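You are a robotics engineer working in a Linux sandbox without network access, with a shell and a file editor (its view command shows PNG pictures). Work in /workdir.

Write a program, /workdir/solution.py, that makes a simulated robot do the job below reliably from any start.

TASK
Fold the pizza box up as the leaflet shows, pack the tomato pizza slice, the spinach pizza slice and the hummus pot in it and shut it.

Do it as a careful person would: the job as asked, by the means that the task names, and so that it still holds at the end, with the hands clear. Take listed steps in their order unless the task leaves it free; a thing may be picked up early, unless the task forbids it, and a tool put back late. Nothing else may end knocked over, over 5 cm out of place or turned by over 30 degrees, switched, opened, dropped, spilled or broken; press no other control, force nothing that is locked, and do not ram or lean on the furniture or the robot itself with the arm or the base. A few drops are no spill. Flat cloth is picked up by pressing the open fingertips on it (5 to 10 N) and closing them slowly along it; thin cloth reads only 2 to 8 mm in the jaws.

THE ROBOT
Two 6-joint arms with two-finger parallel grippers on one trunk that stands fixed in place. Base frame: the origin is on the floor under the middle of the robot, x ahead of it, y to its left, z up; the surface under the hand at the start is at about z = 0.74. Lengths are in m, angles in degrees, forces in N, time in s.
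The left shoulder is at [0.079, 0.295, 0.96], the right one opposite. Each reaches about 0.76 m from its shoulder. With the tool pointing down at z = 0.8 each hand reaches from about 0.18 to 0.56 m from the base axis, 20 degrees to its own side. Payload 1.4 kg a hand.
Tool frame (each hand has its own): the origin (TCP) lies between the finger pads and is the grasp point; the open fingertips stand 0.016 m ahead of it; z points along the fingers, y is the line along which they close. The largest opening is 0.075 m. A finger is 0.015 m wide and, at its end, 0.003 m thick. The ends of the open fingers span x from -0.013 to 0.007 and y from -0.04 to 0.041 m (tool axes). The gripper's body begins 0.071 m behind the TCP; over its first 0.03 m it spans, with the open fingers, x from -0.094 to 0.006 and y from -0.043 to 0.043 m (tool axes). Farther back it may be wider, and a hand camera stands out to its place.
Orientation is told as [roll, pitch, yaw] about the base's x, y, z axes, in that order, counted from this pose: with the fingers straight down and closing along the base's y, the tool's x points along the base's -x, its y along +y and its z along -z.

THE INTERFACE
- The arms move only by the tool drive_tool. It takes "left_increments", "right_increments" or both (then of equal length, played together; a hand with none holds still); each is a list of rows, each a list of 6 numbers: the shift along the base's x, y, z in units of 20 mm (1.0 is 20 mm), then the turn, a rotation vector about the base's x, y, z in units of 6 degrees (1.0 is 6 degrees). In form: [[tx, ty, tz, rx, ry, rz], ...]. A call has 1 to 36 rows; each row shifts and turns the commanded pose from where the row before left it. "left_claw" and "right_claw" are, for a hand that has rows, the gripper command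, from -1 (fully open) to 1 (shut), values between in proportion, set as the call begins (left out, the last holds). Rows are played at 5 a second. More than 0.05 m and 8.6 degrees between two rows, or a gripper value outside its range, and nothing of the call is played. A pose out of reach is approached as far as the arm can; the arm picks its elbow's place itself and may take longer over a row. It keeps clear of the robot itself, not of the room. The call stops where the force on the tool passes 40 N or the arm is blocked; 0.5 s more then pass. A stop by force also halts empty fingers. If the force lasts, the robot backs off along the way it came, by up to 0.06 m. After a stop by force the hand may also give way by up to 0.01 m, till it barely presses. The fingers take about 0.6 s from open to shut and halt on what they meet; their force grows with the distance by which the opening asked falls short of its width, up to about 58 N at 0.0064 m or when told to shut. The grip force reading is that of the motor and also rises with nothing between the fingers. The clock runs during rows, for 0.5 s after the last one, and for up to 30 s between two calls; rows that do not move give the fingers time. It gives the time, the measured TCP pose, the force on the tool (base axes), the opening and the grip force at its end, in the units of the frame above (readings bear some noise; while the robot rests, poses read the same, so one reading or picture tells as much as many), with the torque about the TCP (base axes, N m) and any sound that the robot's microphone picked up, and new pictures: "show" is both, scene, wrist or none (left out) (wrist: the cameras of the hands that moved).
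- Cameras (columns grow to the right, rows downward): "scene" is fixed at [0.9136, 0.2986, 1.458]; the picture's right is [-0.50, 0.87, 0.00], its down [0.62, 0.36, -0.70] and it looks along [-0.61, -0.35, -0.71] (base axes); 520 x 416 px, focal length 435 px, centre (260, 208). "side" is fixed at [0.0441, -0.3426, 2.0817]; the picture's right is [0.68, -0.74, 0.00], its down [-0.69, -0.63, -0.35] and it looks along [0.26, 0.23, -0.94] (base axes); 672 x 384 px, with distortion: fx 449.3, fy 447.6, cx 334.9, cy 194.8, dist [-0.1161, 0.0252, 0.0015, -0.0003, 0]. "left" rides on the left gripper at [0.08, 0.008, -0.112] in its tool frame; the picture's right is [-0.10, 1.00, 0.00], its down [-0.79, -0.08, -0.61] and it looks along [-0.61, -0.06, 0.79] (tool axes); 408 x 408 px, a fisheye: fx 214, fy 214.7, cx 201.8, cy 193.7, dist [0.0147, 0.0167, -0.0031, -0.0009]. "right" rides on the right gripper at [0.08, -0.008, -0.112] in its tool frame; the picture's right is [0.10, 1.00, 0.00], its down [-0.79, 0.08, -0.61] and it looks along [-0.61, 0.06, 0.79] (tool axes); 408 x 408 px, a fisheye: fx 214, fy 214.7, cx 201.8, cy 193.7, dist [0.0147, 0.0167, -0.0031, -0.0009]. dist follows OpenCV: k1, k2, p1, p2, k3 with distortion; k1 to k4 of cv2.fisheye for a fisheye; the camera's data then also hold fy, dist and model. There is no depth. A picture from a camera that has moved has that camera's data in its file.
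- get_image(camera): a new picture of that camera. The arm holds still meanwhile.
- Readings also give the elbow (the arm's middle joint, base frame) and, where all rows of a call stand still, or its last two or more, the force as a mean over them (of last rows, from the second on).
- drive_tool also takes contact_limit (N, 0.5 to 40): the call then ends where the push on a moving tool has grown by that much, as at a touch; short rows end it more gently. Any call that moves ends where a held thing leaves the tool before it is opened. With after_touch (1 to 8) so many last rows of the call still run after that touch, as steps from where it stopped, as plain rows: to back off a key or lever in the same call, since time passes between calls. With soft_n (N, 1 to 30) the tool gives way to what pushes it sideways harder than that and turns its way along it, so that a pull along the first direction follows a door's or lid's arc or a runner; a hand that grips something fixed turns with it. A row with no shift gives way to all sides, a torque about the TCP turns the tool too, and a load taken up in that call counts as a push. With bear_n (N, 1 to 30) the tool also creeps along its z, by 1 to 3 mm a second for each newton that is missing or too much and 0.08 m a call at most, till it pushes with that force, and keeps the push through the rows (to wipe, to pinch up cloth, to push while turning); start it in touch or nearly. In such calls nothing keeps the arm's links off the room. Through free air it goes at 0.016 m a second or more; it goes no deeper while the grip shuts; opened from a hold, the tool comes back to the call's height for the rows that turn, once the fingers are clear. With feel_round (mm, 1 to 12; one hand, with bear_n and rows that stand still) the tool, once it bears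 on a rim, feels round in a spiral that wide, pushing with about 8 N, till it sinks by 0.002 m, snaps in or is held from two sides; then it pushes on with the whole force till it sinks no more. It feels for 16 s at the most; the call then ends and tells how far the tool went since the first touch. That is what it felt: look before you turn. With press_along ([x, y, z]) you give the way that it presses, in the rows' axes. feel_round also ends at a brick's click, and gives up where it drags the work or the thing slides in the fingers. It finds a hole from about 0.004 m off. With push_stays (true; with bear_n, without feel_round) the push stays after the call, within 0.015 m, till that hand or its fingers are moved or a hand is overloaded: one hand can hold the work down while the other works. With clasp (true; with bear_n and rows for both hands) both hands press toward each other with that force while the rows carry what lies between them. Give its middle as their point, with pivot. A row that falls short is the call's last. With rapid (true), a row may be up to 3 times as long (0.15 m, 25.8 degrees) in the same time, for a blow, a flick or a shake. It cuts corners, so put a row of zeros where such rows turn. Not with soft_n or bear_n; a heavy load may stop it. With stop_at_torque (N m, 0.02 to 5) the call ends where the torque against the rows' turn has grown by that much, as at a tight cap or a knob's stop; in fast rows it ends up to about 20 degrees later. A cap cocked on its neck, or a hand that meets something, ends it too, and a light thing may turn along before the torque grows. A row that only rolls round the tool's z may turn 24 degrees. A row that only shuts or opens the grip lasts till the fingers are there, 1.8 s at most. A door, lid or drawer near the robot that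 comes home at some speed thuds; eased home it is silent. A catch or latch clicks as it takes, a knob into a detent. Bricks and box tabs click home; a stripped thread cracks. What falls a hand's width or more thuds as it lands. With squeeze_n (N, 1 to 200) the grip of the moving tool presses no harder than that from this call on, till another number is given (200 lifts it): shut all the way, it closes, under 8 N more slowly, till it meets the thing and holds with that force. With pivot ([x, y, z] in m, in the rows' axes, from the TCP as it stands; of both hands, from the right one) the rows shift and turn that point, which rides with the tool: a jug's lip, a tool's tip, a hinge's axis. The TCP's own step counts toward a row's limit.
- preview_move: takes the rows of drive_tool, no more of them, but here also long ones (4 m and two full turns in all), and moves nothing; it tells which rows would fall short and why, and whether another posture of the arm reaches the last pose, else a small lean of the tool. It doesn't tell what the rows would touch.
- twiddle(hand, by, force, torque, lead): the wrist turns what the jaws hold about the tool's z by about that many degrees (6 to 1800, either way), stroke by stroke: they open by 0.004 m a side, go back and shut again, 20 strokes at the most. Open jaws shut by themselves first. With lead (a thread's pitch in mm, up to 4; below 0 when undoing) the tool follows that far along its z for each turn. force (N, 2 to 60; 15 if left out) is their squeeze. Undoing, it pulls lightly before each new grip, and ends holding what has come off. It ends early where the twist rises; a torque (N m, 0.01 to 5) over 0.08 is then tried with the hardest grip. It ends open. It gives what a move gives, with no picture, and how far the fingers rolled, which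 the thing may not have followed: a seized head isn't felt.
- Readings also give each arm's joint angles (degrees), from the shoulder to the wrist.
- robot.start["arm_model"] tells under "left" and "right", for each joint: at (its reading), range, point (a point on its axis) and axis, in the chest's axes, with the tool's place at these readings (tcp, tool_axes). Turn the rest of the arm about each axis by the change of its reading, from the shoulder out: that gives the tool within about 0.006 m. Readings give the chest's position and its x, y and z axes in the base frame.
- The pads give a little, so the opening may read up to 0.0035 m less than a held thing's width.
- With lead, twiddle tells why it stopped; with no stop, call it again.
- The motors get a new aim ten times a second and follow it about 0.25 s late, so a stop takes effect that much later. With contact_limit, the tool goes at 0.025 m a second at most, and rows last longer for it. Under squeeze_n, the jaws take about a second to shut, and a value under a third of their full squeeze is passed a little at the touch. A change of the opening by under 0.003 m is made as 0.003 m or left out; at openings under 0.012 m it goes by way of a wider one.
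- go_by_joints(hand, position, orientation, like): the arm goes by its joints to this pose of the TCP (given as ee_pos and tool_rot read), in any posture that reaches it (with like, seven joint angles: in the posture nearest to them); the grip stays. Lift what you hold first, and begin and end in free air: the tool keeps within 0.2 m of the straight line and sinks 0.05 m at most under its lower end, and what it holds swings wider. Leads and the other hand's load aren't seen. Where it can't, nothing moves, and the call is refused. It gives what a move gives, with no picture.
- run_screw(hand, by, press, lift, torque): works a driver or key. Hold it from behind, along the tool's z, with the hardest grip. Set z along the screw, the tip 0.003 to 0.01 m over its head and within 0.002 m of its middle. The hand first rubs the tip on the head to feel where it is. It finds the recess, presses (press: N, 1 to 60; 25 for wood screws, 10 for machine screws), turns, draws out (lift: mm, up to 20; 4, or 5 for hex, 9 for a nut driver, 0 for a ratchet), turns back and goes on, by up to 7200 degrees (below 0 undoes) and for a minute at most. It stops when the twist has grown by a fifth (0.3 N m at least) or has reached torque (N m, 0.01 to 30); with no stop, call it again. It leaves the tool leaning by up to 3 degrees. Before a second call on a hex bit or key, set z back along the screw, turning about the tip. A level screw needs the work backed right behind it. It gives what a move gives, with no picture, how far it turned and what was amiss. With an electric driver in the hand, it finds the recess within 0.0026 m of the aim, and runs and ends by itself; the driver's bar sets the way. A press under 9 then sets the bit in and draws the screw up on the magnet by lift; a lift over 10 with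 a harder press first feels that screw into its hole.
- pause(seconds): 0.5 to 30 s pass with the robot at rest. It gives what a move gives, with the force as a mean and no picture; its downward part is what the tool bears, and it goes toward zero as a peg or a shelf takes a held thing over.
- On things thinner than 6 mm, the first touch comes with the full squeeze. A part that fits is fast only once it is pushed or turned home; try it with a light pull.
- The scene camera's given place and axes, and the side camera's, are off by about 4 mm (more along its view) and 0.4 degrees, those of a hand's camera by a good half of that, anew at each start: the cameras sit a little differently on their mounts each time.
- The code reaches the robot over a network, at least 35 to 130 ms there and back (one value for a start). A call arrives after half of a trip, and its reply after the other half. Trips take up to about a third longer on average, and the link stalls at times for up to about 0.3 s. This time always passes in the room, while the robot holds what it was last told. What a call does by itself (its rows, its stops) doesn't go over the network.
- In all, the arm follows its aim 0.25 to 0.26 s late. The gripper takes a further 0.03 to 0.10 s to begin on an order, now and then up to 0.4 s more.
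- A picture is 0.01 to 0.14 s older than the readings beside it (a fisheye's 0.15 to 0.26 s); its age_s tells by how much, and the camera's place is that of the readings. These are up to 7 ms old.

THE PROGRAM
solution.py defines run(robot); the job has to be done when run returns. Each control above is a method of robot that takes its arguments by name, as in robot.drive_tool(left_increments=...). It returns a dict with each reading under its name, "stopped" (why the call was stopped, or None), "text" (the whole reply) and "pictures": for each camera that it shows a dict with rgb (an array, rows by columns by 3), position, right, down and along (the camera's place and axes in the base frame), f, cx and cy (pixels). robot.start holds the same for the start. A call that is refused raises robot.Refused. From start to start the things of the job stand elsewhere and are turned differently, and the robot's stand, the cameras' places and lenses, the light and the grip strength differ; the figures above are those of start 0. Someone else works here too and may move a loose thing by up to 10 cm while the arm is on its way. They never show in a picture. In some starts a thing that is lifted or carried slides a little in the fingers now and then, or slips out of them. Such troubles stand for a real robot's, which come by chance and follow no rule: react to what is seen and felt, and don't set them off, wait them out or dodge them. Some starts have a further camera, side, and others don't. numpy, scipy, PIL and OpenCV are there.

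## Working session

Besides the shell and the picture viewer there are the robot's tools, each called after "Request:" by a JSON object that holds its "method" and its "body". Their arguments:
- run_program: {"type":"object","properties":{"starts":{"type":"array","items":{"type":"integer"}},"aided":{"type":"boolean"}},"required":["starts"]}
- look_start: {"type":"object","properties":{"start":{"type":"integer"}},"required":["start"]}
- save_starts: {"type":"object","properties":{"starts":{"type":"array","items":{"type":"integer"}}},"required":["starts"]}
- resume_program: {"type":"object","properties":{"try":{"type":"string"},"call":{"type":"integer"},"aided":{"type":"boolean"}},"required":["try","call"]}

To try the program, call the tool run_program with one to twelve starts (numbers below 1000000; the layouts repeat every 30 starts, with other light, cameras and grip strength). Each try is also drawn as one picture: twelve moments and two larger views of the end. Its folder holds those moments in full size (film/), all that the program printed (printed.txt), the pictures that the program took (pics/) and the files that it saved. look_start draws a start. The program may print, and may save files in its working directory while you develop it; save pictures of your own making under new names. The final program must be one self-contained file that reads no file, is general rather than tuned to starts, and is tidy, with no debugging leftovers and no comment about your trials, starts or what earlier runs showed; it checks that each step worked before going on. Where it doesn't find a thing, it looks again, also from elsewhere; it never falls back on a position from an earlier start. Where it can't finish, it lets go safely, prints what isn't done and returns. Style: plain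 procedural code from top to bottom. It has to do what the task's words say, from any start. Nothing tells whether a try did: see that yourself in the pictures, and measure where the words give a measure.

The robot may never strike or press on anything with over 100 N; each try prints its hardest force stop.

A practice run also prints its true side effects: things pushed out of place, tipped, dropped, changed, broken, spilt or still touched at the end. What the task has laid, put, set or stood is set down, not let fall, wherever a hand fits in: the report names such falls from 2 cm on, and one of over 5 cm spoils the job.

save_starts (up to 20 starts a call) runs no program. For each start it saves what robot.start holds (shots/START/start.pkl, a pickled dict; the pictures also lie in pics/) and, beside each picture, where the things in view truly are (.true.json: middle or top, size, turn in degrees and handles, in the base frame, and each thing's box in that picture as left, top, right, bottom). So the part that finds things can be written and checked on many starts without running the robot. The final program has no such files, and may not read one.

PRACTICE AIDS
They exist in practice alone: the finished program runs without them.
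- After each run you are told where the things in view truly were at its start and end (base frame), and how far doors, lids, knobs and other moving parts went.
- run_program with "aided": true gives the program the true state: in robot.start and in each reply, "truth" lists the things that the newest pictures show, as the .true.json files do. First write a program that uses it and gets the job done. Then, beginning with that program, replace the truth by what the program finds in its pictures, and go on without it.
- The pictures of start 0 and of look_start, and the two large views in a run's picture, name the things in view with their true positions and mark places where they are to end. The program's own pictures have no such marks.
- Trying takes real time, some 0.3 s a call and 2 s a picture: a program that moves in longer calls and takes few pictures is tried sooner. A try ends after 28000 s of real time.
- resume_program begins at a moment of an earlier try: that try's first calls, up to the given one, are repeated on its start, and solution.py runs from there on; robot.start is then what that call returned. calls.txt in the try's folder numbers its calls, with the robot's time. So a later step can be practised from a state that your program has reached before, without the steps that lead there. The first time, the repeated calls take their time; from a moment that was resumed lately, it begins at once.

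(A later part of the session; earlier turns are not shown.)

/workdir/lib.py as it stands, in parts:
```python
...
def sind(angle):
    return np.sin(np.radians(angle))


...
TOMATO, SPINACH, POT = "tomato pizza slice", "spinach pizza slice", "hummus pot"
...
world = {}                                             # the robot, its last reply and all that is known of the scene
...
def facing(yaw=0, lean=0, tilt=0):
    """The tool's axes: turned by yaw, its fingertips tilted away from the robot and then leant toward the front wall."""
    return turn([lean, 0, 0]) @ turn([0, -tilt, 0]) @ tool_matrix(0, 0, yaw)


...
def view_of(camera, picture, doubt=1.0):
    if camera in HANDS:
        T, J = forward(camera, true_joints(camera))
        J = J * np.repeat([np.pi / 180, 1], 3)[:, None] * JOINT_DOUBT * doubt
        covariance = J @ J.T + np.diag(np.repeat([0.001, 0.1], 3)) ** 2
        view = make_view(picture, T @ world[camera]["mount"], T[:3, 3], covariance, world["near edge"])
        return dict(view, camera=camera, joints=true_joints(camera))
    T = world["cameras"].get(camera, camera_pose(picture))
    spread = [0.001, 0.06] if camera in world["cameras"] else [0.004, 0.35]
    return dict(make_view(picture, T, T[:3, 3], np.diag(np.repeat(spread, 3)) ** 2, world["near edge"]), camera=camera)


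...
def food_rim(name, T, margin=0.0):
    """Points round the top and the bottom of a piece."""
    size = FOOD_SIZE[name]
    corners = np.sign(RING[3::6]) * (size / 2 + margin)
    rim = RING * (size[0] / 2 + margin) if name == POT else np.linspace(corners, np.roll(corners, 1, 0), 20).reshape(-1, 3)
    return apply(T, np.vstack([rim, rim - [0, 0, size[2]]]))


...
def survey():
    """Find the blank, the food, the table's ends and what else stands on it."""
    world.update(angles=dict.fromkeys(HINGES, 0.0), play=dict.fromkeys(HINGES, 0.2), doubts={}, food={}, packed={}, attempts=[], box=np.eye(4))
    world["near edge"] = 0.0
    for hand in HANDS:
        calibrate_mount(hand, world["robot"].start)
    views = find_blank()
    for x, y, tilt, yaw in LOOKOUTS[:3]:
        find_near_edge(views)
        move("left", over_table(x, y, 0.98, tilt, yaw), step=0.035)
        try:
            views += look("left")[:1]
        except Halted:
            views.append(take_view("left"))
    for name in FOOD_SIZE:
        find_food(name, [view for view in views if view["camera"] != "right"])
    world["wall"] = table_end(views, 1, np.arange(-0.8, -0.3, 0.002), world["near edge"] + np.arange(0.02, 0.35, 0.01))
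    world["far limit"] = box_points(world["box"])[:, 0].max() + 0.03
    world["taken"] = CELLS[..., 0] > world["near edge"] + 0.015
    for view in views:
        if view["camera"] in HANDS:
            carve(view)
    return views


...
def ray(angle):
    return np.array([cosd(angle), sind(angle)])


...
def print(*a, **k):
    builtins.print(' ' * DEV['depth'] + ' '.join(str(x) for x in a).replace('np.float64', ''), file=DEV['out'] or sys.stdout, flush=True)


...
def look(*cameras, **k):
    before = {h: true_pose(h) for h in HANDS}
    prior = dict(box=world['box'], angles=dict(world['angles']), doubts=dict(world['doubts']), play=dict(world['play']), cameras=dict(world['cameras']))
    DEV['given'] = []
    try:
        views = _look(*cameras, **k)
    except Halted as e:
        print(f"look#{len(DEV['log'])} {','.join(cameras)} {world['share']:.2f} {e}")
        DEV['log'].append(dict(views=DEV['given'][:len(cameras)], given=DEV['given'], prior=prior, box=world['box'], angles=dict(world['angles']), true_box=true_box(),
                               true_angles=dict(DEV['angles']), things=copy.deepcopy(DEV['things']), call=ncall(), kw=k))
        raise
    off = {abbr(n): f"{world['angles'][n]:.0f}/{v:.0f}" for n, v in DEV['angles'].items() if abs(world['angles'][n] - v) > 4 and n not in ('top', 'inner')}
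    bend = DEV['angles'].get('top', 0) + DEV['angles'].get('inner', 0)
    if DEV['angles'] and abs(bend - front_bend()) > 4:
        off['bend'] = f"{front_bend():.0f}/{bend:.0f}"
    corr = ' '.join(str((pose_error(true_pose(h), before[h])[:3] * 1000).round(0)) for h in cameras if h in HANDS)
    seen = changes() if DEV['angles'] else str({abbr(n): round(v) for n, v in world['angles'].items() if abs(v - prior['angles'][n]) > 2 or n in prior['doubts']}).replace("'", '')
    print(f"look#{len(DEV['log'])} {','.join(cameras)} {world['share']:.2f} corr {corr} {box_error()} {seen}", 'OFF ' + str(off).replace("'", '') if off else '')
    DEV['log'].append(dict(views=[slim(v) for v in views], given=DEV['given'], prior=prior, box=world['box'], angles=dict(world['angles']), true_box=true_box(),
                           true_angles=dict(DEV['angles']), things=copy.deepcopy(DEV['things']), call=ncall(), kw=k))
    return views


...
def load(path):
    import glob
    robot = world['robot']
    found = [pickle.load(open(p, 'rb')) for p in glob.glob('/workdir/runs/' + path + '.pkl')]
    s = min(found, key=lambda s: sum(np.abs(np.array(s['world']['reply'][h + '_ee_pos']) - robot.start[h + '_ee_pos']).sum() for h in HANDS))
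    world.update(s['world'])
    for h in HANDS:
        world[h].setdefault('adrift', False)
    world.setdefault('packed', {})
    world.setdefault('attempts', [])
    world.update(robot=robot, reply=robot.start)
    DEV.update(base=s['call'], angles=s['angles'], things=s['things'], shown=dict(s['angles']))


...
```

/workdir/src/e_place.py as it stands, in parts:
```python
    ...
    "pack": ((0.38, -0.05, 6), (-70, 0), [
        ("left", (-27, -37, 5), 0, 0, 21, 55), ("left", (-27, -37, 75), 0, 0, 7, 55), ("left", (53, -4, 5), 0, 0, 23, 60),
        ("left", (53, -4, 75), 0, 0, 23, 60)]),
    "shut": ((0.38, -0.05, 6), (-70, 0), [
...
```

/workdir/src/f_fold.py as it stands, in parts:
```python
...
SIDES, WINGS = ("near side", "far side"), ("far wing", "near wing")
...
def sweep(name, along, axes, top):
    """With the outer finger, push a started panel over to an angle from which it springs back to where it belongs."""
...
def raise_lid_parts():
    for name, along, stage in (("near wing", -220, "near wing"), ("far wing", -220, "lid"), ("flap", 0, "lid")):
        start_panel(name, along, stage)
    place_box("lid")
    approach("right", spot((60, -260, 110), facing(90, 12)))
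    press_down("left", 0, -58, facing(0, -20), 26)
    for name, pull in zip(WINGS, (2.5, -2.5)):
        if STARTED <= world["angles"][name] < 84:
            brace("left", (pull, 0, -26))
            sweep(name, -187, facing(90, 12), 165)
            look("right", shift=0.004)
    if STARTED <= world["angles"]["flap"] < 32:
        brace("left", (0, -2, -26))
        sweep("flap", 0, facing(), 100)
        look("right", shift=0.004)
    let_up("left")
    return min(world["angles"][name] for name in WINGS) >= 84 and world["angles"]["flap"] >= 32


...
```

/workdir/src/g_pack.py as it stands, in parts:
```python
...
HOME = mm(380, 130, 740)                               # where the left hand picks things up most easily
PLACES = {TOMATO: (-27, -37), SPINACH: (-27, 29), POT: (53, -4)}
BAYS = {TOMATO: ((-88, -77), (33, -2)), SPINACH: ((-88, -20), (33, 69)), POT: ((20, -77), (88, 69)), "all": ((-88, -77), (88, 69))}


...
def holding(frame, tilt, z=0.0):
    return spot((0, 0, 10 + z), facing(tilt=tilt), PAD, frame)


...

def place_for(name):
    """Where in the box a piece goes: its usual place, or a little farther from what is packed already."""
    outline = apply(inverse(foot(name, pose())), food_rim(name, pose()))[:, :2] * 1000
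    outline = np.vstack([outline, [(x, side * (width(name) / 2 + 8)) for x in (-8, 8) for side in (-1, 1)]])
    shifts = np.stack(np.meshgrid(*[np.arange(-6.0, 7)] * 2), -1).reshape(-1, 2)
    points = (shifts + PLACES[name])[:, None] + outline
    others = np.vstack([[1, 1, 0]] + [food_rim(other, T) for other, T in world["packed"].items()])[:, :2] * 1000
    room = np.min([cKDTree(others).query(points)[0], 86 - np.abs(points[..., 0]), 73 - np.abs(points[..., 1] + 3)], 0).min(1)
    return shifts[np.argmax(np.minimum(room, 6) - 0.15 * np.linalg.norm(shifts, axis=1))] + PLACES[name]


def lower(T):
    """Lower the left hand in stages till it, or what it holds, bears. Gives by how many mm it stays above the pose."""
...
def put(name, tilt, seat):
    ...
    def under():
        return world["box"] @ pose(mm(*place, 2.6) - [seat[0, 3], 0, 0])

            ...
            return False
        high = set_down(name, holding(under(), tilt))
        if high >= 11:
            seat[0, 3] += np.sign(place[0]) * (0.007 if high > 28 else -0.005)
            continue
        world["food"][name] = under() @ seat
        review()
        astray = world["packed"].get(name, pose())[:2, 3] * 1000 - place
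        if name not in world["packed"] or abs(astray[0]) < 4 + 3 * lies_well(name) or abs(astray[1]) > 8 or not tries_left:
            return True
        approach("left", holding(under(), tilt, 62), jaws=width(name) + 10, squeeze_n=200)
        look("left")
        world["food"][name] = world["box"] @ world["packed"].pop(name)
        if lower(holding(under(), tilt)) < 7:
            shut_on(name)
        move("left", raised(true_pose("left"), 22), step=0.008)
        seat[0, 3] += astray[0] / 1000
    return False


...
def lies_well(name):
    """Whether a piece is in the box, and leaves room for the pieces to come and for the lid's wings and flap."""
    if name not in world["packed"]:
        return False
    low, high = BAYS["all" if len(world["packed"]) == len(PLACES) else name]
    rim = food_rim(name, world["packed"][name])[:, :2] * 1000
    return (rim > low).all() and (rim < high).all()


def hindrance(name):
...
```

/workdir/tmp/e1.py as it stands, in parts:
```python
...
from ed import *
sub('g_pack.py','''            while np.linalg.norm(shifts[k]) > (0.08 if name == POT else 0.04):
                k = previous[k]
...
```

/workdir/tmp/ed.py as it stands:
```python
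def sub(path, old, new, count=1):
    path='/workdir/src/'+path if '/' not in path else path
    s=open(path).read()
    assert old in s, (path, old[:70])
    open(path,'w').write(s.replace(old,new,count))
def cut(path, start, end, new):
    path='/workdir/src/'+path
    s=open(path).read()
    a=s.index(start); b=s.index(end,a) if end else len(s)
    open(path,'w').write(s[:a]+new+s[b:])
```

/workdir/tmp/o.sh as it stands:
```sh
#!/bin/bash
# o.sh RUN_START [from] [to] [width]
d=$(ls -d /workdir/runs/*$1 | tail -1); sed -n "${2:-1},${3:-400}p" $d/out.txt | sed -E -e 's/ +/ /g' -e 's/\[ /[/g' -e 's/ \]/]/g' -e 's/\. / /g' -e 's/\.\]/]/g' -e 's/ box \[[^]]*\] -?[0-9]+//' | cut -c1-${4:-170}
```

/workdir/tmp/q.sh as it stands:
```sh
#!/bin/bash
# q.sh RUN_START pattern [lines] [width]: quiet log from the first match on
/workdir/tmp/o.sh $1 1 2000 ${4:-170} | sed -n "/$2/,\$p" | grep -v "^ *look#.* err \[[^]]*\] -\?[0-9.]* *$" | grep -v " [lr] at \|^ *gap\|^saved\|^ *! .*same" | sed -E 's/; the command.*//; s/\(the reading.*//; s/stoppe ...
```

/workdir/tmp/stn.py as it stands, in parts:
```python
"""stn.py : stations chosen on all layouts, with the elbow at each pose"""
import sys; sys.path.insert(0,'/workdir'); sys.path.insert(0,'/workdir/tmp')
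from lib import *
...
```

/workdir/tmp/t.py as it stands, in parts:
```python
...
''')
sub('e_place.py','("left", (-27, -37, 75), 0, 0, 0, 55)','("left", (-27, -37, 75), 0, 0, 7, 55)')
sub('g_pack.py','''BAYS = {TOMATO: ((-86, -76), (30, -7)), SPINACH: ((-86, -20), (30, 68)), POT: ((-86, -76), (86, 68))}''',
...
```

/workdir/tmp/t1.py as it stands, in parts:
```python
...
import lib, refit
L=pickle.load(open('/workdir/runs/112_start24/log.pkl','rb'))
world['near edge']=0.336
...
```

```bash
cd /workdir; tmp/o.sh 114_start2 1 3000 150 | sed -n '/> put tomato/,/> put tomato/p' | cut -c1-140 | head -30; echo ======; tmp/o.sh 114_start16 1 3000 150 | sed -n '/> put hummus/,/> put hummus/p' | cut -c1-140 | head -30; grep -h "in hand" runs/114_start*/out.txt | sed -E 's/ +/ /g' | cut -c1-60 | awk '{print}' | tr '\n' ';' | cut -c1-2500
```

```text
 > put tomato pizza slice 28
 look#59 left 0.76 corr [0 0 3] err [-0 -1] -0.4 
 in hand [2.1 -2.7] 0.25 was -1.9 to [-27 -37]
 touch 5.7 after 1
 set 5.7 l at [-21.1 -36.9 10.3] F [0 0 -1.5] w 41.0/4 
 look#60 left 0.81 corr [2 -0 1] err [0 -3] -0.7 {back: 33} OFF {nbe: 91/85, back: 38/33, lid: -2/3}
 t [-10.2 -33.8] -91
 look#61 left 0.74 corr [-2 -1 -1] err [1 -2] -0.7 OFF {nbe: 90/85, fbe: 88/84}
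 touch 7.7 after 1
 food#8 tomato 1.43 err [-5 -4] 2
 look#62 left 0.82 corr [2 1 -1] err [-0 -5] -0.3 OFF {nbe: 92/85, back: 37/32, lid: -3/3, fbe: 88/84}
 t [-10.5 -33.4] -91
saved 08_pack_next at call 612 t 1176.4
> pack_next 
 > fetch tomato pizza slice
 grip 8.4 [367.9 -79.4] 6 14
 > pick tomato pizza slice 14
 look#63 left 0.80 corr [-2 -1 0] err [1 -4] -0.2 OFF {nbe: 89/85, back: 37/32, lid: -2/3, fbe: 89/84}
 rise 4.6
 rise 0.4
 touch 1.9 after 1
 (box [374 -40] 7) high 1.9 off [-3.9 0.4] l at [-10.8 -35.3 3.9] F [0 0 -1.5] w 65.9/0 
 shut l at [-10 -36.8 4.2] F [0 0 0] w 42.8/2 
 > put tomato pizza slice 14
======
 > put hummus pot 31
 look#67 left 0.71 corr [-0 -0 2] err [2 -10] -0.3 OFF {nbe: 92/85, back: 45/36, lid: -7/-0}
 in hand [3.8 0.5] 0.45 was -2.0 to [55 -3]
 touch 6.6 after 1
 set 6.6 l at [63.3 -6.3 11.6] F [0 0 -1.5] w 51.0/6 
 look#68 left 0.81 corr [1 1 0] err [1 -11] 0.0 OFF {nbe: 92/85, back: 45/35, lid: -8/-1}
 t [-27.4 -35.3] 94
 s [-26.2 30.3] -91
 h [64.5 -6.2] -75
 look#69 left 0.77 corr [-2 -2 1] err [4 -9] -0.3 OFF {nbe: 90/85, back: 43/35, lid: -7/-1, fbe: 89/84}
 touch 8.1 after 1
 food#46 hummus 1.00 err [7 -5]
 look#70 left 0.81 corr [1 1 0] err [1 -12] 0.0 OFF {nbe: 91/85, back: 44/35, lid: -8/-1}
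 t [-26.7 -34.8] 91
 s [-27.2 30.1] -90
 h [65.1 -5.9] -7
saved 12_pack_next at call 801 t 1484.7
> pack_next 
 station pack 0.380 -0.025 6 cost 1, here 5
 > carry_box 
 look#71 right 0.78 corr [1 -2 2] err [-2 -8] -0.6 OFF {nbe: 93/85, back: 48/35, lid: -8/-1}
 look#72 right,scene,side 0.96 corr [-1 1 -2] err [-0 -1] 0.4 {nbe: 86, back: 35} OFF {lid: -6/-1}
 > fetch hummus pot
 grip 4.7 [447.3 -20.2] 13 23
 > pick hummus pot 23
 look#73 left 0.82 corr [-2 4 -5] err [1 -1] 0.5 
 rise -3.7
 rise 1.4
 touch 5.6 after 1
 food#53 hummus 0.63 err [2 2]
 in hand [18.5 1.5] 0.66 was 1.0 to [-27. -37.]; in hand [3.6 2.2] 0.85 was 3.4 to [-27. 29.]; in hand [34.4 -3.2] 0.43 was 1.1 to [ 54. -10.]; in hand [4.2 0. ] 0.7 was -1.0 to [ 54. -10.]; in hand [-0.4 2.3] 0.84 was -3.4 to [-27. 29.]; in hand [ 2.5 -0.3] 1.0 was 6.6 to [54. -8.]; in hand [ 0.8 -1.5] 0.74 was -1.4 to [-30. -38.]; in hand [-0.7 -3. ] 0.66 was -5.0 to [-27. -37.]; in hand [-35.1 35.4] 0.0 was -0.6 to [-27. 29.]; in hand [0.8 2.3] 0.89 was 1.3 to [-27. 29.]; in hand [3.8 0.5] 0.45 was -2.0 to [55. -3.]; in hand [-2.2 -0.1] 0.75 was -1.3 to [55. -5.]; in hand [18.3 3. ] 0.63 was -0.7 to [-27. -37.]; in hand [ 9.7 -0.1] 0.76 was 3.4 to [53. -4.]; in hand [-1.5 3. ] 0.79 was -6.5 to [-29. 33.]; in hand [-0.4 -2.2] 0.71 was -0.4 to [-27. -37.]; in hand [5.1 3.3] 0.73 was 2.3 to [-27. 29.]; in hand [-1.2 0.9] 0.48 was -0.4 to [55. -4.]; in hand [ 2.1 -2.7] 0.25 was -1.9 to [-27. -37.]; in hand [-1.6 3. ] 0.67 was -3.9 to [-27. -37.]; in hand [-7.1 -8.9] 0.11 was -0.9 to [-27. 30.]; in hand [-5.5 0.2] 0.54 was -1.0 to [ 56. -10.]; in hand [ 1.5 -2.3] 0.66 was -1.7 to [-27. -37.]; in hand [0. 2.9] 0.82 was -0.2 to [-27. 29.]; in hand [-8.1 6.6] 0.6 was -3.0 to [55. -4.]; in hand [0.9 3.7] 0.58 was -0.0 to [-27. -37.];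 in hand [-1.1 1.5] 0.84 was -2.1 to [-27. 29.]; in hand [-0.1 0. ] 0.49 was -0.6 to [56. -5.]; in hand [21.9 3. ] 0.55 was 0.9 to [-27. -37.]; in hand [0.3 2.3] 0.7 was 0.0 to [-27. -37.]; in hand [1.3 3. ] 0.82 was 1.1 to [-27. 29.]; in hand [-0.8 -2.2] 0.75 was -2.3 to [-27. -37.]; in hand [-9.4 2.3] 0.66 was 0.1 to [-27. 32.]; in hand [-3.9 0.7] 0.54 was -0.8 to [57. -4.]; in hand [-2.6 5.5] 0.62 was -7.2 to [-27. -37.]; in hand [ 1.9 -0.3] 0.51 was -1.6 to [54. 0.]; in hand [-10.7 3.3] 0.18 was -4.6 to [-27. 29.]; in hand [-1.3 -1. ] 0.85 was -2.2 to [55. -6.];
```

```bash
cd /workdir && python3 - <<'EOF'
import sys; sys.path.insert(0,'/workdir/tmp')
from ed import *
sub('g_pack.py','''PLACES = {TOMATO: (-27, -37), SPINACH: (-27, 29), POT: (53, -4)}
BAYS = {TOMATO: ((-88, -77), (33, -2)), SPINACH: ((-88, -20), (33, 69)), POT: ((20, -77), (88, 69)), "all": ((-88, -77), (88, 69))}
''','''PLACES = {TOMATO: (-21, -38), SPINACH: (-26, 29), POT: (55, 16)}
BAYS = {TOMATO: ((-90, -77), (42, -4)), SPINACH: ((-90, -12), (31, 69)), POT: ((25, -18), (90, 69))}
''')
sub('g_pack.py','''    room = np.min([cKDTree(others).query(points)[0], 86 - np.abs(points[..., 0]), 73 - np.abs(points[..., 1] + 3)], 0).min(1)
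''','''    low, high = free_floor()
    room = np.min([cKDTree(others).query(points)[0], (points - low).min(2), (high - points).min(2)], 0).min(1)
''')
sub('g_pack.py','''def place_for(name):''','''def free_floor():
    """The corners (mm) of the part of the floor that the lid's wings and flap leave free."""
    far, near = (85 - 40 * sind(max(0, world["angles"][name] - 91)) for name in WINGS)
    return np.array([0.5 - near, -77]), np.array([far + 1, 69])


def place_for(name):''')
sub('g_pack.py','''    low, high = BAYS["all" if len(world["packed"]) == len(PLACES) else name]
    rim = food_rim(name, world["packed"][name])[:, :2] * 1000
    return (rim > low).all() and (rim < high).all()
''','''    rim = food_rim(name, world["packed"][name])[:, :2] * 1000
    bounds = [free_floor()] + [BAYS[name]] * (len(world["packed"]) < len(PLACES))
    return all((rim > low).all() and (rim < high).all() for low, high in bounds)
''')
sub('g_pack.py','''        if name not in world["packed"] or abs(astray[0]) < 4 + 3 * lies_well(name) or abs(astray[1]) > 8 or not tries_left:
''','''        if name not in world["packed"] or lies_well(name) or abs(astray[0]) < 2 or abs(astray[1]) > 8 or not tries_left:
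''')
sub('g_pack.py','''        if lower(holding(under(), tilt)) < 7:
''','''        if lower(holding(under(), tilt)) < max(7, high + 4):
''')
sub('f_fold.py','''            sweep(name, -187, facing(90, 12), 165)
''','''            sweep(name, -187, facing(90, 12), 162 if world["angles"][name] < 70 else 167)
''')
sub('e_place.py','''        ("left", (-27, -37, 5), 0, 0, 21, 55), ("left", (-27, -37, 75), 0, 0, 7, 55), ("left", (53, -4, 5), 0, 0, 23, 60),
        ("left", (53, -4, 75), 0, 0, 23, 60)]),''','''        ("left", (-21, -38, 5), 0, 0, 21, 55), ("left", (-21, -38, 75), 0, 0, 7, 55), ("left", (55, 16, 5), 0, 0, 23, 60),
        ("left", (55, 16, 75), 0, 0, 23, 60)]),''')
EOF
tmp/o.sh 114_start2 1 3000 170 | sed -n '/> shut_lid/,$p' | cut -c1-170 | head -48
```

```text
> shut_lid 
 station shut 0.370 -0.050 6 cost 0, here 65
 > carry_box 
 look#70 right 0.84 corr [1 -0 4] err [1 1] -0.5 
 look#71 right,scene,side 0.87 corr [-1 -0 -0] err [-0 -0] -0.3 
 > lower_lid 
 look#72 left 0.92 corr [-0 -1 5] err [-1 -1] 0.1 
 look#73 right 0.93 corr [-0 4 -0] err [-2 -2] -0.6 
 (box [372 -48] 7) [-214 131 33 0 0 0] r at [-3.3 -218.2 132.2] F [0 0.3 0.3] w 0.0/41 {lid: 8, flap: 116}
 [-166 164 38 0 0 0] r at [-2.1 -165.3 167.8] F [0 0.4 0.2] w 0.0/41 {flap: 122}
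 [-122 181 40 0 0 0] r at [-2 -118.7 182.3] F [0 0.5 0.1] w 0.0/41 {lid: 3, flap: 70}
 [-116 116 42 0 1 -0] r at [-2 -112 113.9] F [0 0.8 -0.5] w 0.0/42 {nbe: 83, back: 25, fbe: 82}
 [-112 117 45 75 1 0] r at [-0.6 -108.2 117.7] F [0 1 0] w 74.9/0 {back: 18, fw: 90}
 [-66 119 46 75 2 -1] r at [-2.3 -61 117] F [0 2 -1.1] w 74.9/0 
 [-48 112 46 75 2 -2] r at [-2.5 -43.7 108.6] F [-0 1.7 -1.6] w 74.9/0 
 [-33 101 44 75 1 -2] r at [-4 -31.1 92.4] F [-0 1.2 -2] w 74.9/0 
 [-24 91 42 75 1 -2] r at [-4 -24.6 80.8] F [0 0.8 -2.2] w 74.9/0 
 [-22 89 42 75 1 -2] r at [-1.7 -23.2 81.1] F [0 0.8 -2] w 74.9/0 
 [-21 87 40 75 1 -2] r at [-2.4 -20.6 80.7] F [0 0.8 -2] w 74.9/0 
 look#74 left 0.76 corr [-4 -0 1] err [-7 -0] 1.2 OFF {back: 89/18, lid: 58/2, flap: 49/70}
 > tuck 
 [57 49 1] want [78.6 126.1] l at [-0.5 79.8 122.2] F [-0.1 0.2 0.3] w 0.0/44 
 r at [2.1 -21.5 79.8] F [-0.1 -0.7 -1.1] w 74.9/0 
 [57 59 1] want [76.8 120.9] l at [-1.6 77.3 117.7] F [-0.1 0.1 -0.1] w 0.0/45 
 r at [0.6 -21.3 79] F [-0.1 -0.7 -0.9] w 74.9/0 
 [57 68 1] want [74.2 116] l at [-1.2 75.8 111.4] F [-0.2 -0.1 -0.3] w 0.0/45 
 r at [0.9 -21.5 79.9] F [-0.1 -0.4 -0.9] w 74.9/0 
 [57 78 1] want [70.8 111.7] l at [-1.6 70.2 108.7] F [-0.2 -0.4 -0.4] w 0.0/45 
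 r at [0.6 -21.7 78.7] F [-0.1 -0.2 -0.8] w 74.9/0 
 [57 88 1] want [66.7 108] l at [-1.9 65.2 104.9] F [-0.2 -0.6 -0.3] w 0.0/45 
 r at [1.2 -21.2 80] F [-0.1 0 -0.8] w 74.9/0 
 [57 98 1] want [62 105.1] l at [-1 57.2 105.3] F [-0.2 -0.7 -0.1] w 0.0/44 
 r at [0.4 -21.1 79] F [-0.1 0.9 -0.7] w 74.9/0 
 [57 108 1] want [56.9 103] l at [2.6 49.5 106.3] F [-0.3 -1.2 0.3] w 0.0/44 
 r at [0.7 -19.9 81.4] F [-0.1 1.4 -0.8] w 74.9/0 
 look#75 left 0.81 corr [-1 0 0] err [-7 1] 0.9 OFF {back: 89/18, nw: 90/94, lid: 62/2, flap: 119/70}
 lever 22.0 88.90715920590947 61.614529160927766 119.47148207489234
 [61 107 4] want [58.1 104.9] l at [1 49.3 112.2] F [-0.3 -3.3 -0.6] w 0.0/44 
 r at [-2.9 -13.7 73.6] F [-0.1 2.1 -2.3] w 74.9/0 
 [66 107 4] want [62.4 92] l at [4.7 49 99.7] F [-0.5 -2.6 0.3] w 0.0/44 
 r at [-0.7 -10.4 68.2] F [-0.1 1.5 -1.7] w 74.9/0 
 [71 107 4] want [65.6 78.7] l at [3.5 48.4 90.8] F [-0.6 -2.6 0.8] w 0.0/45 
 r at [-0.9 -6.7 62.3] F [-0.1 1.2 -1.3] w 74.9/0 
 [76 107 4] want [67.5 65.2] l at [5.4 49.6 78.8] F [-0.7 -2.6 1.3] w 0.0/45 
 r at [-0.7 -2.3 56.5] F [-0 1.1 -1.2] w 74.9/0 
 [81 107 4] want [68.2 51.6] l at [0.4 52.4 63.2] F [-0.6 -2.7 1.6] w 0.0/44 
 r at [-0.6 0.5 49.2] F [0 1.1 -1.1] w 74.9/0 
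 [81 105 5] want [69 51.6] l at [-1.1 52.6 63.2] F [-0.4 -2.6 1.3] w 0.0/44 
```

```bash
cd /workdir && cat > tmp/lowl.py <<'EOF'
import sys,glob,pickle,re
sys.path.insert(0,'/workdir')
from lib import *
def ends(a):
    E=np.array([-81.5,1.3])+49.3*ray(180-a['back'])+153.4*ray(180-a['back']-a['lid'])
    return E.round(), (E+40*ray(180-a['back']-a['lid']-a['flap'])).round()
for d in sorted(glob.glob('/workdir/runs/'+sys.argv[1])):
    o=open(d+'/out.txt').read()
    if '> lower_lid' not in o: continue
    o=o[o.index('> lower_lid'):]
    k=int(re.findall(r'look#(\d+) right',o)[0])
    l=pickle.load(open(d+'/log.pkl','rb'))[k]
    m=re.search(r'\[-214.*',o)
    print(d.split('/')[-1],'bel',*ends(l['angles']),'true',*ends(l['true_angles']), re.search(r'err \[[^]]*\]',o[o.index('look#%d'%k):]).group(0), m.group(0)[-40:] if m else '')
EOF
python3 tmp/lowl.py '11[24]_start*'
```

```text
112_start13 bel [-236.  132.] [-238.  172.] true [-237.  131.] [-240.  171.] err [4. 5.] ] F [-0.   0.3  0.3] w 0.0/38 {back: 42}
112_start18 bel [-253.  109.] [-261.  148.] true [-254.  107.] [-264.  146.] err [1. 2.] 1. ] F [0.  0.3 0.3] w 0.0/41 {back: 46}
112_start23 bel [-236.  133.] [-239.  173.] true [-237.  131.] [-242.  171.] err [0. 7.] ] F [-0.   0.3  0.3] w 0.0/38 {back: 45}
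112_start24 bel [-245.  121.] [-250.  161.] true [-246.  120.] [-252.  159.] err [ 6. -3.] 3.1  131.2] F [-0.   0.3  0.3] w 0.0/39 
112_start25 bel [-237.  131.] [-240.  171.] true [-236.  132.] [-241.  172.] err [3. 4.] 2. ] F [0.  0.3 0.3] w 0.0/39 {back: 43}
112_start26 bel [-242.  125.] [-246.  165.] true [-242.  125.] [-247.  165.] err [-4. -6.] 1.6] F [0.  0.3 0.3] w 0.0/39 {back: 43}
112_start27 bel [-249.  116.] [-255.  155.] true [-247.  118.] [-254.  158.] err [-0.  4.] 1. ] F [0.  0.3 0.3] w 0.0/40 {back: 47}
112_start29 bel [-213.  153.] [-211.  193.] true [-215.  151.] [-213.  191.] err [-5. -0.] 5.5  126.9] F [-0.   0.3  0.3] w 0.0/40 
114_start0 bel [-244.  122.] [-250.  162.] true [-243.  124.] [-249.  163.] err [3. 5.] ] F [-0.   0.3  0.3] w 0.0/45 {back: 47}
114_start1 bel [-241.  126.] [-245.  166.] true [-240.  128.] [-244.  167.] err [ 2. -1.] 0.7] F [0.  0.3 0.3] w 0.0/41 {back: 47}
114_start16 bel [-251.  113.] [-257.  152.] true [-250.  115.] [-255.  154.] err [-4. -3.] ] F [-0.   0.3  0.3] w 0.0/40 {back: 47}
114_start18 bel [-245.  122.] [-250.  161.] true [-245.  121.] [-252.  160.] err [4. 3.] 1.7] F [0.  0.3 0.3] w 0.0/42 {back: 46}
114_start19 bel [-240.  127.] [-244.  167.] true [-241.  127.] [-245.  166.] err [-2.  5.] ] F [-0.   0.3  0.3] w 0.0/40 {back: 46}
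114_start2 bel [-252.  111.] [-259.  150.] true [-250.  113.] [-258.  153.] err [-2. -2.] .  0.3 0.3] w 0.0/41 {lid: 8, flap: 116}
114_start20 bel [-238.  130.] [-243.  170.] true [-239.  129.] [-244.  169.] err [6. 3.] ] F [-0.   0.3  0.3] w 0.0/37 {back: 46}
114_start23 bel [-238.  130.] [-241.  170.] true [-239.  129.] [-244.  168.] err [3. 8.] 0.8] F [0.  0.3 0.3] w 0.0/38 {back: 46}
114_start6 bel [-239.  128.] [-242.  168.] true [-238.  130.] [-242.  170.] err [-2.  2.] ] F [-0.   0.3  0.3] w 0.0/39 {back: 45}
114_start7 bel [-207.  157.] [-205.  197.] true [-209.  156.] [-207.  196.] err [7. 3.] -210.9  131.6] F [0.  0.3 0.3] w 0.0/40 
```

```bash
cd /workdir && python3 - <<'EOF'
import glob,pickle,sys
sys.path.insert(0,'/workdir')
from lib import *
seen={}
for f in sorted(glob.glob('runs/1[01]*_start*/01_survey.pkl')):
    w=pickle.load(open(f,'rb'))['world']; seen[int(f.split('start')[1].split('/')[0])]=(round(w['wall'],2),round(w['near edge'],2),round(w['far limit'],2))
print(sorted(seen.items()).__repr__().replace('np.float64',''))
EOF
tmp/q.sh 114_start24 "> raise_far_side" 70 150
```

```text
[(0, ((-0.53), (0.18), (0.53))), (1, ((-0.58), (0.23), (0.66))), (2, ((-0.68), (0.28), (0.66))), (3, ((-0.58), (0.19), (0.6))), (6, ((-0.63), (0.32), (0.66))), (7, ((-0.68), (0.28), (0.66))), (8, ((-0.64), (0.28), (0.67))), (9, ((-0.67), (0.28), (0.65))), (10, ((-0.49), (0.33), (0.68))), (11, ((-0.58), (0.23), (0.57))), (12, ((-0.53), (0.22), (0.7))), (13, ((-0.63), (0.33), (0.69))), (14, ((-0.58), (0.22), (0.64))), (15, ((-0.53), (0.18), (0.58))), (16, ((-0.58), (0.23), (0.66))), (17, ((-0.58), (0.23), (0.6))), (18, ((-0.58), (0.28), (0.66))), (19, ((-0.63), (0.33), (0.67))), (20, ((-0.53), (0.28), (0.65))), (21, ((-0.58), (0.18), (0.54))), (22, ((-0.47), (0.23), (0.6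))), (23, ((-0.63), (0.28), (0.63))), (24, ((-0.64), (0.34), (0.73))), (25, ((-0.63), (0.28), (0.65))), (26, ((-0.59), (0.23), (0.64))), (27, ((-0.58), (0.23), (0.65))), (28, ((-0.57), (0.23), (0.56))), (29, ((-0.58), (0.27), (0.65)))]
> raise_far_side 
 station sides 0.410 -0.160 4 cost 3, here 408
 > carry_box 
 > first_lift far side 0 5
 pinched 1.6, inner finger at [-2.3 1.7 3.6]
 STOPPED (right hand): the arm was blocked (hand on something outside); the comman
 rolled [(1.3), (1.0), (-2.6), (-3.2), (-3.5), (-39.5)]
 > first_lift far side 0
 look#14 right 0.64err [9 -5] -0.7 {fs: 14} OFF {fs: 9/14}
 pinched 6.4, inner finger at [-8 -0.5 1.6]
 STOPPED (right hand): the arm was blocked (hand on something outside); the comman
 rolled [(5.8), (-0.5), (-4.1), (-4.7), (-15.2), (-17.0), (-49.1)]
 station sides 0.410 -0.160 4 cost 3, here 6
 > first_lift inner 0 5
 look#15 right 0.80err [8 -5] 0.6 {fs: 38} OFF {fs: 23/38}
 pinched -5.1, inner finger at [5.9 14.1 2.3]
 rolled [(-5.1), (-5.4), (-5.4), (-5.4), (-5.4), (-9.3), (-44.4)]
 station sides 0.410 -0.160 4 cost 3, here 112
 > carry_box 
 look#16 right 0.73err [6 -3] 0.0 {inner: 7} OFF {fs: 26/37, bend: 11/7}
 look#17 right,scene,side 0.83err [9 -5] 0.1 OFF {fs: 27/37}
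 station sides 0.410 -0.160 4 cost 3, here 315
 > carry_box 
 look#18 right 0.73err [9 -5] -0.1 OFF {fs: 28/37}
 look#19 right,scene,side 0.84err [9 -6] 0.2 OFF {fs: 30/36}
 station sides 0.410 -0.160 4 cost 3, here 419
 > carry_box 
 look#20 right 0.74err [9 -6] 0.0 OFF {fs: 30/36}
 look#21 right,scene,side 0.83err [9 -6] 0.3 {fs: 36} OFF {fs: 31/36}
 station sides 0.410 -0.160 4 cost 3, here 446
 > carry_box 
 station sides 0.410 -0.160 4 cost 3, here 377
 > carry_box 
 > press_down left -45 50 25
 > sweep far side -35 155
 swept to 181 lever 14 extra -2.0
 look#28 right 0.55err [55 -5] -0.2 {fs: 47} OFF {fs: 101/47, ffe: -5/-1}
> raise_far_side 
 station sides 0.410 -0.160 4 cost 3, here 5
 > carry_box 
 look#29 right 0.67 the box has been moved
 ! Halted the box has been moved
> clear_hands 
> raise_far_side 
 station sides 0.410 -0.160 4 cost 3, here 406
 > carry_box 
 station sides 0.410 -0.160 4 cost 3, here 466
 > carry_box 
 station sides 0.410 -0.160 4 cost 3, here 405
 > carry_box 
 look#36 right,scene,side 0.84err [10 -5] 0.2 {fs: 45} 
 station sides 0.410 -0.160 4 cost 3, here 492
 > carry_box 
 station sides 0.410 -0.160 4 cost 3, here 435
 > carry_box 
 > first_lift inner 0 5
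 pinched -4.5, inner finger at [7.2 10.1 2.3]
 rolled [(-4.5), (-4.5), (-4.5), (-4.5), (-4.5), (-4.5), (-4.5)]
 station sides 0.410 -0.160 4 cost 3, here 426
 > carry_box 
 look#42 right 0.76err [10 -8] -0.6 {inner: 19} OFF {bend: 23/18}
 station sides 0.410 -0.160 4 cost 3, here 309
 > carry_box 
 station sides 0.410 -0.160 4 cost 3, here 445
 > carry_box 
 station sides 0.410 -0.160 4 cost 3, here 516
 > carry_box 
 station sides 0.410 -0.160 4 cost 3, here 558
 > carry_box 
 > press_down left -45 50 25
```

```bash
cd /workdir && sed -n '154,176p' src/f_fold.py; sed -n '/^def best_angles/,/^def find_near_edge/p' src/d_see.py
```

```text
def raise_side(name, stage, lifts, hold, tilt):
    for panel in lifts:
        start_panel(panel, 0, stage)
    if STARTED <= world["angles"][name] < 84:
        place_box(stage)
        approach("right", spot((-110 if "near" in name else 110, -100, 110), facing(90, 28)))
        press_down("left", *hold, facing(0, -35, tilt), 25)
        sweep(name, -35, facing(90, 28), 155 if world["angles"][name] < 60 else 162)
        for end in ("front", "back"):
            expect(name.replace("side", end + " ear"), -20, 25)
        look("right")
        let_up("left")
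    return world["angles"][name] >= 84 and min(world["angles"][panel] for panel in lifts) >= STARTED


def raise_near_side():
    return raise_side("near side", "start", ["near side"], (0, 60), 12)


def raise_far_side():
    return raise_side("far side", "sides", ["far side", "inner"], (-45, 50), 0)


def best_angles(views, box, angles, name):
    """Try all angles of a crease that is in doubt; those of the front and back walls go together with the bend above."""
    def rated(tries, index, reach):
        surprise = np.array([sum((one[key] - world["angles"][key]) ** 2 for key in one) for one in tries]) / world["doubts"][name] ** 2
        return scan_angles(views, box, [{**angles, **one} for one in tries], index, reach) - np.minimum(4, surprise / 2)

    def refined(one):
        spread = {**dict.fromkeys(HINGES, 0.1), **dict.fromkeys(one, 6.0)}
        found = fit_box([dict(view) for view in views], box, {**angles, **one}, [1e-4] * 3 + [0.01] * 3, spread, (8, 6, 4, 2))[1]
        return {key: found[key] for key in one}

    behind = [ear for ear in HINGES if ear.endswith(name + " ear")]
    index = EDGES[edges_moved_by([name, *behind]) & ~edges_moved_by({"flap"} & set(world["doubts"]) - {name})]
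    if name not in ("front", "back"):
        ears = [key for key in world["doubts"] if PANELS[key][0] == name and " ear" in key]
        steps = np.arange(-60 if " ear" in name else 0, np.clip(world["angles"][name] + 1.4 * world["doubts"][name], 100, 150), 2.0)
        tries = [{name: angle, **dict.fromkeys(ears, bend)} for bend in (0, -10, -20, -32)[:4 if ears else 1] for angle in steps]
        return tries[np.argmax(np.convolve(np.pad(rated(tries, index, 1.5), 1, "edge"), [1, 2, 1], "valid"))]
    best = []
    for walls in np.arange(0, 108, 3.0).reshape(-1, 4):
        tries = [{"front": wall, "top": bend / 2, "inner": bend / 2} if name == "front" else {"back": wall, "lid": bend / 2}
                 for wall in walls[walls < 97] for bend in np.arange(0, 196, 6.0) if name == "back" or bend < front_bend() + 100]
        best.append(refined(tries[np.argmax(rated(tries, index[::2], 3.0))]))
    return best[np.argmax(rated(best, index, 1.5))]


def fit_state(views, box, shift):
    """The box's pose and angles that fit the views best, and the share of its edges that are found with them."""
    def trial(start):
        copies = [dict(view) for view in views]
        return share_found(copies, *fit_box(copies, start, angles, box_spread, world["play"], (14, 9, 6, 4, 3), sure)[:2], sure)

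    angles, doubts = dict(world["angles"]), world["doubts"]
    box_spread = [shift, shift, 0.0002, 0.1, 0.1, shift * 300]
    sure = EDGES[~edges_moved_by(doubts)]
    if shift > 0.007:
        box = max([box] + [pose(0.016 * way) @ box for way in RING[::4]], key=lambda start: trial(start) + 0.02 * (start is box))
    box, angles, _ = fit_box(views, box, angles, box_spread, world["play"], (14, 9, 6, 4), sure)
    scanned = [name for name in HINGES if name in doubts and name not in ("top", "inner")]
    for name in scanned * min(len(scanned), 2):
        angles.update(best_angles(views, box, angles, name))
    box, angles, _ = fit_box(views, box, angles, box_spread, {**world["play"], **dict.fromkeys(doubts, 6.0)}, (4, 3, 2))
    return box, angles, max(share_found(some, box, angles) for some in (views, [view for view in views if view["camera"] in HANDS]))


def share_found(views, box, angles, index=EDGES):
    found, due = edge_support(views, box, angles, index)
    return found.sum() / (due.sum() + 10)


def registered(view, box):
    """The view with its camera's pose sought afresh, if that rides on a hand, for a box at this place."""
    if view["camera"] not in HANDS:
        return dict(view, pose=view["given"])
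    angles, sure = world["angles"], EDGES[~edges_moved_by(world["doubts"])]
    seen = search_box([dict(view, pose=view["given"])], box, angles, 0.06, 8)
    tries = [dict(view, pose=T @ view["given"]) for T in (np.eye(4), box @ inverse(seen))]
    for one in tries:
        fit_box([one], box, angles, [1e-4] * 3 + [0.01] * 3, world["play"], (14, 9, 6, 4, 3), sure)
    return max(tries, key=lambda one: share_found([one], box, angles, sure))


def look(*cameras, shift=0.002):
    """Take pictures and bring up to date where the box and the hands are; search if the box is not where it was."""
    views = [take_view(camera) for camera in cameras]
    box, angles, share = fit_state(views, world["box"], shift)
    if share < 0.56:
        others = [dict(view, pose=view["given"]) for view in views]
        others += [take_view(camera) for camera in world["cameras"] if camera not in cameras]
        found = search_box(others, world["box"], world["angles"], 0.14, 30)
        again = fit_state(others, found, 0.01)
        if min(share_found([view], *again[:2]) for view in others[:len(views)]) < 0.5:
            others = [registered(view, again[0]) for view in others]
            again = fit_state(others, again[0], 0.005)
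        if again[2] > share:
            views, (box, angles, share) = others, again
    world["share"] = share
    if share < 0.4:
        raise Halted("the box was not seen")
    moved = np.linalg.norm(box[:2, 3] - world["box"][:2, 3])
    world.update(box=level(box), angles=angles, doubts={})
    for view in views:
        adopt(view)
    if moved > 0.03 + shift:
        raise Halted("the box has been moved")
    return views


def calibrate_mount(hand, reply):
    """Measure a hand camera's place from a picture of its open fingers, and keep the clearest result."""
    arm, picture = world[hand], reply["pictures"][hand]
    given = inverse(read_pose(reply, hand)) @ camera_pose(picture)
    mount, share = fit_mount(picture, given, 1 if hand == "right" else -1)
    if share > arm.get("mount share", -1):
        arm["mount"], arm["mount share"] = mount if share > 0.5 else given, share


def over_table(x, y, z, tilt=0, yaw=0):
    return pose([x, y, z], turn([0, 0, yaw]) @ facing(tilt=tilt))


def find_blank():
    """Find the flat blank with all cameras, and with it where each camera truly is. Gives the views."""
    for x, y, enough in ((0.29, 0.0, 0.6), (0.25, 0.12, 0.55), (0.33, -0.06, 0.5)):
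        move("right", over_table(x, -0.27 - y / 2, 0.98, 10), jaws=WIDEST, step=0.035)
        move("left", over_table(x, 0.16 + y, 0.98, 10), jaws=WIDEST, step=0.035)
        world["cameras"] = {}
        views = [take_view(camera) for camera in world["robot"].start["pictures"] if camera not in HANDS]
        find_near_edge(views)
        box = search_box(views, pose([0.44, -0.12, TABLE]), world["angles"], 0.28, 180)
        x, y = np.clip(box[:2, 3], (0.36, -0.14), (0.45, 0))
        move("right", over_table(x - 0.08, y - 0.19, 0.95, 10), step=0.035)
        move("left", over_table(x - 0.08, y + 0.08, 0.95, 10), step=0.035)
        for hand in HANDS:
            reply = dict(world["reply"], **world["robot"].get_image(camera=hand))
            calibrate_mount(hand, reply)
            views.append(registered(view_of(hand, reply["pictures"][hand], 3.0), box))
        box = fit_state(views, box, 0.02)[0]
        print("shares", np.array([share_found([view], box, world["angles"]) for view in views]).round(2).tolist(), world["near edge"], (box[:2, 3] * 1000).round(0), heading(box))
        if min(share_found([view], box, world["angles"]) for view in views[-2:]) > enough:
            world["box"] = level(box)
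            for view in views:
                adopt(view)
            return views
    raise NotDone("the box's blank was not found")


def table_end(views, axis, places, across):
    """Where along x or y, among these places, the pale table begins."""
    points = np.full((len(places), len(across), 3), TABLE)
    points[..., axis], points[..., 1 - axis] = places[:, None], across
    step, score = np.eye(3)[axis] * 0.008, 0
    for view in views:
        pale = 1 - ramp(view["brown"], 0.15, 0.3)
        score = score + (seen_at(view, pale * view["free"], points + step) * seen_at(view, 1 - pale, points - step)).mean(1)
    score = np.convolve(score, [1, 2, 3, 2, 1], "same") / 9
    return places[score.argmax()] if score.max() > 0.25 else places[0]


def find_near_edge(views):
```

```bash
cd /workdir && tmp/o.sh 114_start24 1 75 170 | grep -v "^ *food#" | cut -c1-150 | sed -n '8,75p'; ls runs/114_start24/film | head -20
```

```text
 station start 0.440 -0.135 -27 cost 74, here 300
 station start 0.440 -0.085 -27 cost 22, here 300
 grip 24.2 [411.2 100.5] 34 7
 > pick tomato pizza slice 7
 rise -3.9
 rise 1.6
 touch 5.2 after 1
 (box [509 -148] -27) high 5.2 off [-2.9 -0.5] l at [-212.1 178.8 1.1] F [0 0 -1.5] w 66.0/0 
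 shut l at [-211.3 177.9 1] F [0 0 0] w 43.2/2 
 > lay_aside tomato pizza slice 7
 aside [386 170] -90 18.8
 touch -0.4 after 1
 set -0.4 l at [-269.6 224.8 0.7] F [0 0 -1.5] w 39.9/4 
 rise -3.9
 station start 0.440 -0.085 -27 cost 21, here 300
 > slide_blank 
 > press_down right -20 -25 8
 look#3 right 0.67 corr [1 -1 -2] err [13 1] 0.2 
 look#4 right,scene,side 0.83 corr [-3 -2 -2] err [11 -1] 0.2 
 station start 0.440 -0.110 -24 cost 19, here 36
 > slide_blank 
 > press_down right -20 -25 8
 look#5 right 0.67 corr [1 1 1] err [11 -0] 0.2 
 look#6 right,scene,side 0.82 corr [-1 1 -0] err [11 -1] 0.1 
 > first_lift near side 0 5
 look#7 right 0.56 corr [-0 -2 -0] err [10 0] 0.0 
 pinched 4.0, inner finger at [-4.5 -0.7 2.4]
 rolled [(4.0), (3.7), (3.1), (-3.5), (-4.4), (-4.4), (-4.4)]
 > press_down left 0 60 25
 look#8 left 0.64 corr [2 2 -7] err [10 -1] -0.4 {ns: 16} 
 > sweep near side -35 155
 look#9 right 0.69 corr [-0 0 2] err [10 0] -0.2 
 swept to 154 lever 38 extra 1.9
 look#10 right 0.76 corr [-0 -0 0] err [9 -0] -1.0 {nbe: -26, ns: 90, nfe: -26} 
saved 02_raise_near_side at call 124 t 260.0
> raise_far_side 
 station sides 0.410 -0.160 4 cost 3, here 408
 > carry_box 
 look#11 right 0.76 corr [-0 1 -1] err [9 -1] -0.9 
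 look#12 right,scene,side 0.83 corr [2 0 0] err [9 -6] 0.5 
 > first_lift far side 0 5
 look#13 right 0.70 corr [-2 1 0] err [8 -6] 0.2 
 pinched 1.6, inner finger at [-2.3 1.7 3.6]
 gap [-78.6 -26.1 -56.6] turn [-7.1 10 1.9] lead [0.8 1.9 10.3 -0.8 3.6 -2.6] steps [2 4 1 1 0] ['start_panel:1468', 'first_lift:1450']
 STOPPED stopped in row 5 (right hand): the arm was blocked (hand on something outside); the comman
 rolled [(1.3), (1.0), (-2.6), (-3.2), (-3.5), (-39.5)]
 > first_lift far side 0
 look#14 right 0.64 corr [1 -1 -1] err [9 -5] -0.7 {fs: 14} OFF {fs: 9/14}
 pinched 6.4, inner finger at [-8 -0.5 1.6]
 gap [-84.6 -29.2 -56.4] turn [-7.2 11 0.6] lead [0.8 1.4 11.3 -0.4 4.1 -1] steps [5 7 2 2 0] ['start_panel:1468', 'first_lift:1450']
 STOPPED stopped in row 5 (right hand): the arm was blocked (hand on something outside); the comman
 gap [-95 -33 -62.6] turn [-7.5 19.6 1.3] lead [-0.5 3.6 4.6 12.4 1.7 -2.3] steps [7 24 24 38 36 0] ['start_panel:1468', 'first_lift:1450']
 STOPPED stopped in row 6 (right hand): the arm was blocked (hand on something outside); the comman
 gap [-88.1 -27 -60.8] turn [-6.5 10.5 0.8] lead [1 1.8 12.4 -2.3 3.4 -1.1] steps [20 12 2 1 0] ['start_panel:1468', 'first_lift:1450']
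 STOPPED stopped in row 5 (right hand): the arm was blocked (hand on something outside); the comman
 gap [-97.6 -26 -78.7] turn [-7.3 15 2.3] lead [1.1 5.7 9.2 1.2 2.2 -2.4] steps [20 17 2 1 0] ['start_panel:1468', 'first_lift:1450']
 STOPPED stopped in row 5 (right hand): the arm was blocked (hand on something outside); the comman
 gap [-105.4 -30.4 -87.3] turn [-7.8 24.1 1] lead [0.1 5.8 3.4 16 0.3 -1.3] steps [12 30 30 34 36 0] ['start_panel:1468', 'first_lift:1450']
 STOPPED stopped in row 6 (right hand): the arm was blocked (hand on something outside); the comman
 rolled [(5.8), (-0.5), (-4.1), (-4.7), (-15.2), (-17.0), (-49.1)]
 station sides 0.410 -0.160 4 cost 3, here 6
 > first_lift inner 0 5
 look#15 right 0.80 corr [-1 -2 0] err [8 -5] 0.6 {fs: 38} OFF {fs: 23/38}
 pinched -5.1, inner finger at [5.9 14.1 2.3]
 rolled [(-5.1), (-5.4), (-5.4), (-5.4), (-5.4), (-9.3), (-44.4)]
00_0s.png
01_81s.png
02_137s.png
03_215s.png
04_331s.png
05_483s.png
06_648s.png
07_761s.png
08_886s.png
09_1020s.png
10_1132s.png
11_1209s.png
```

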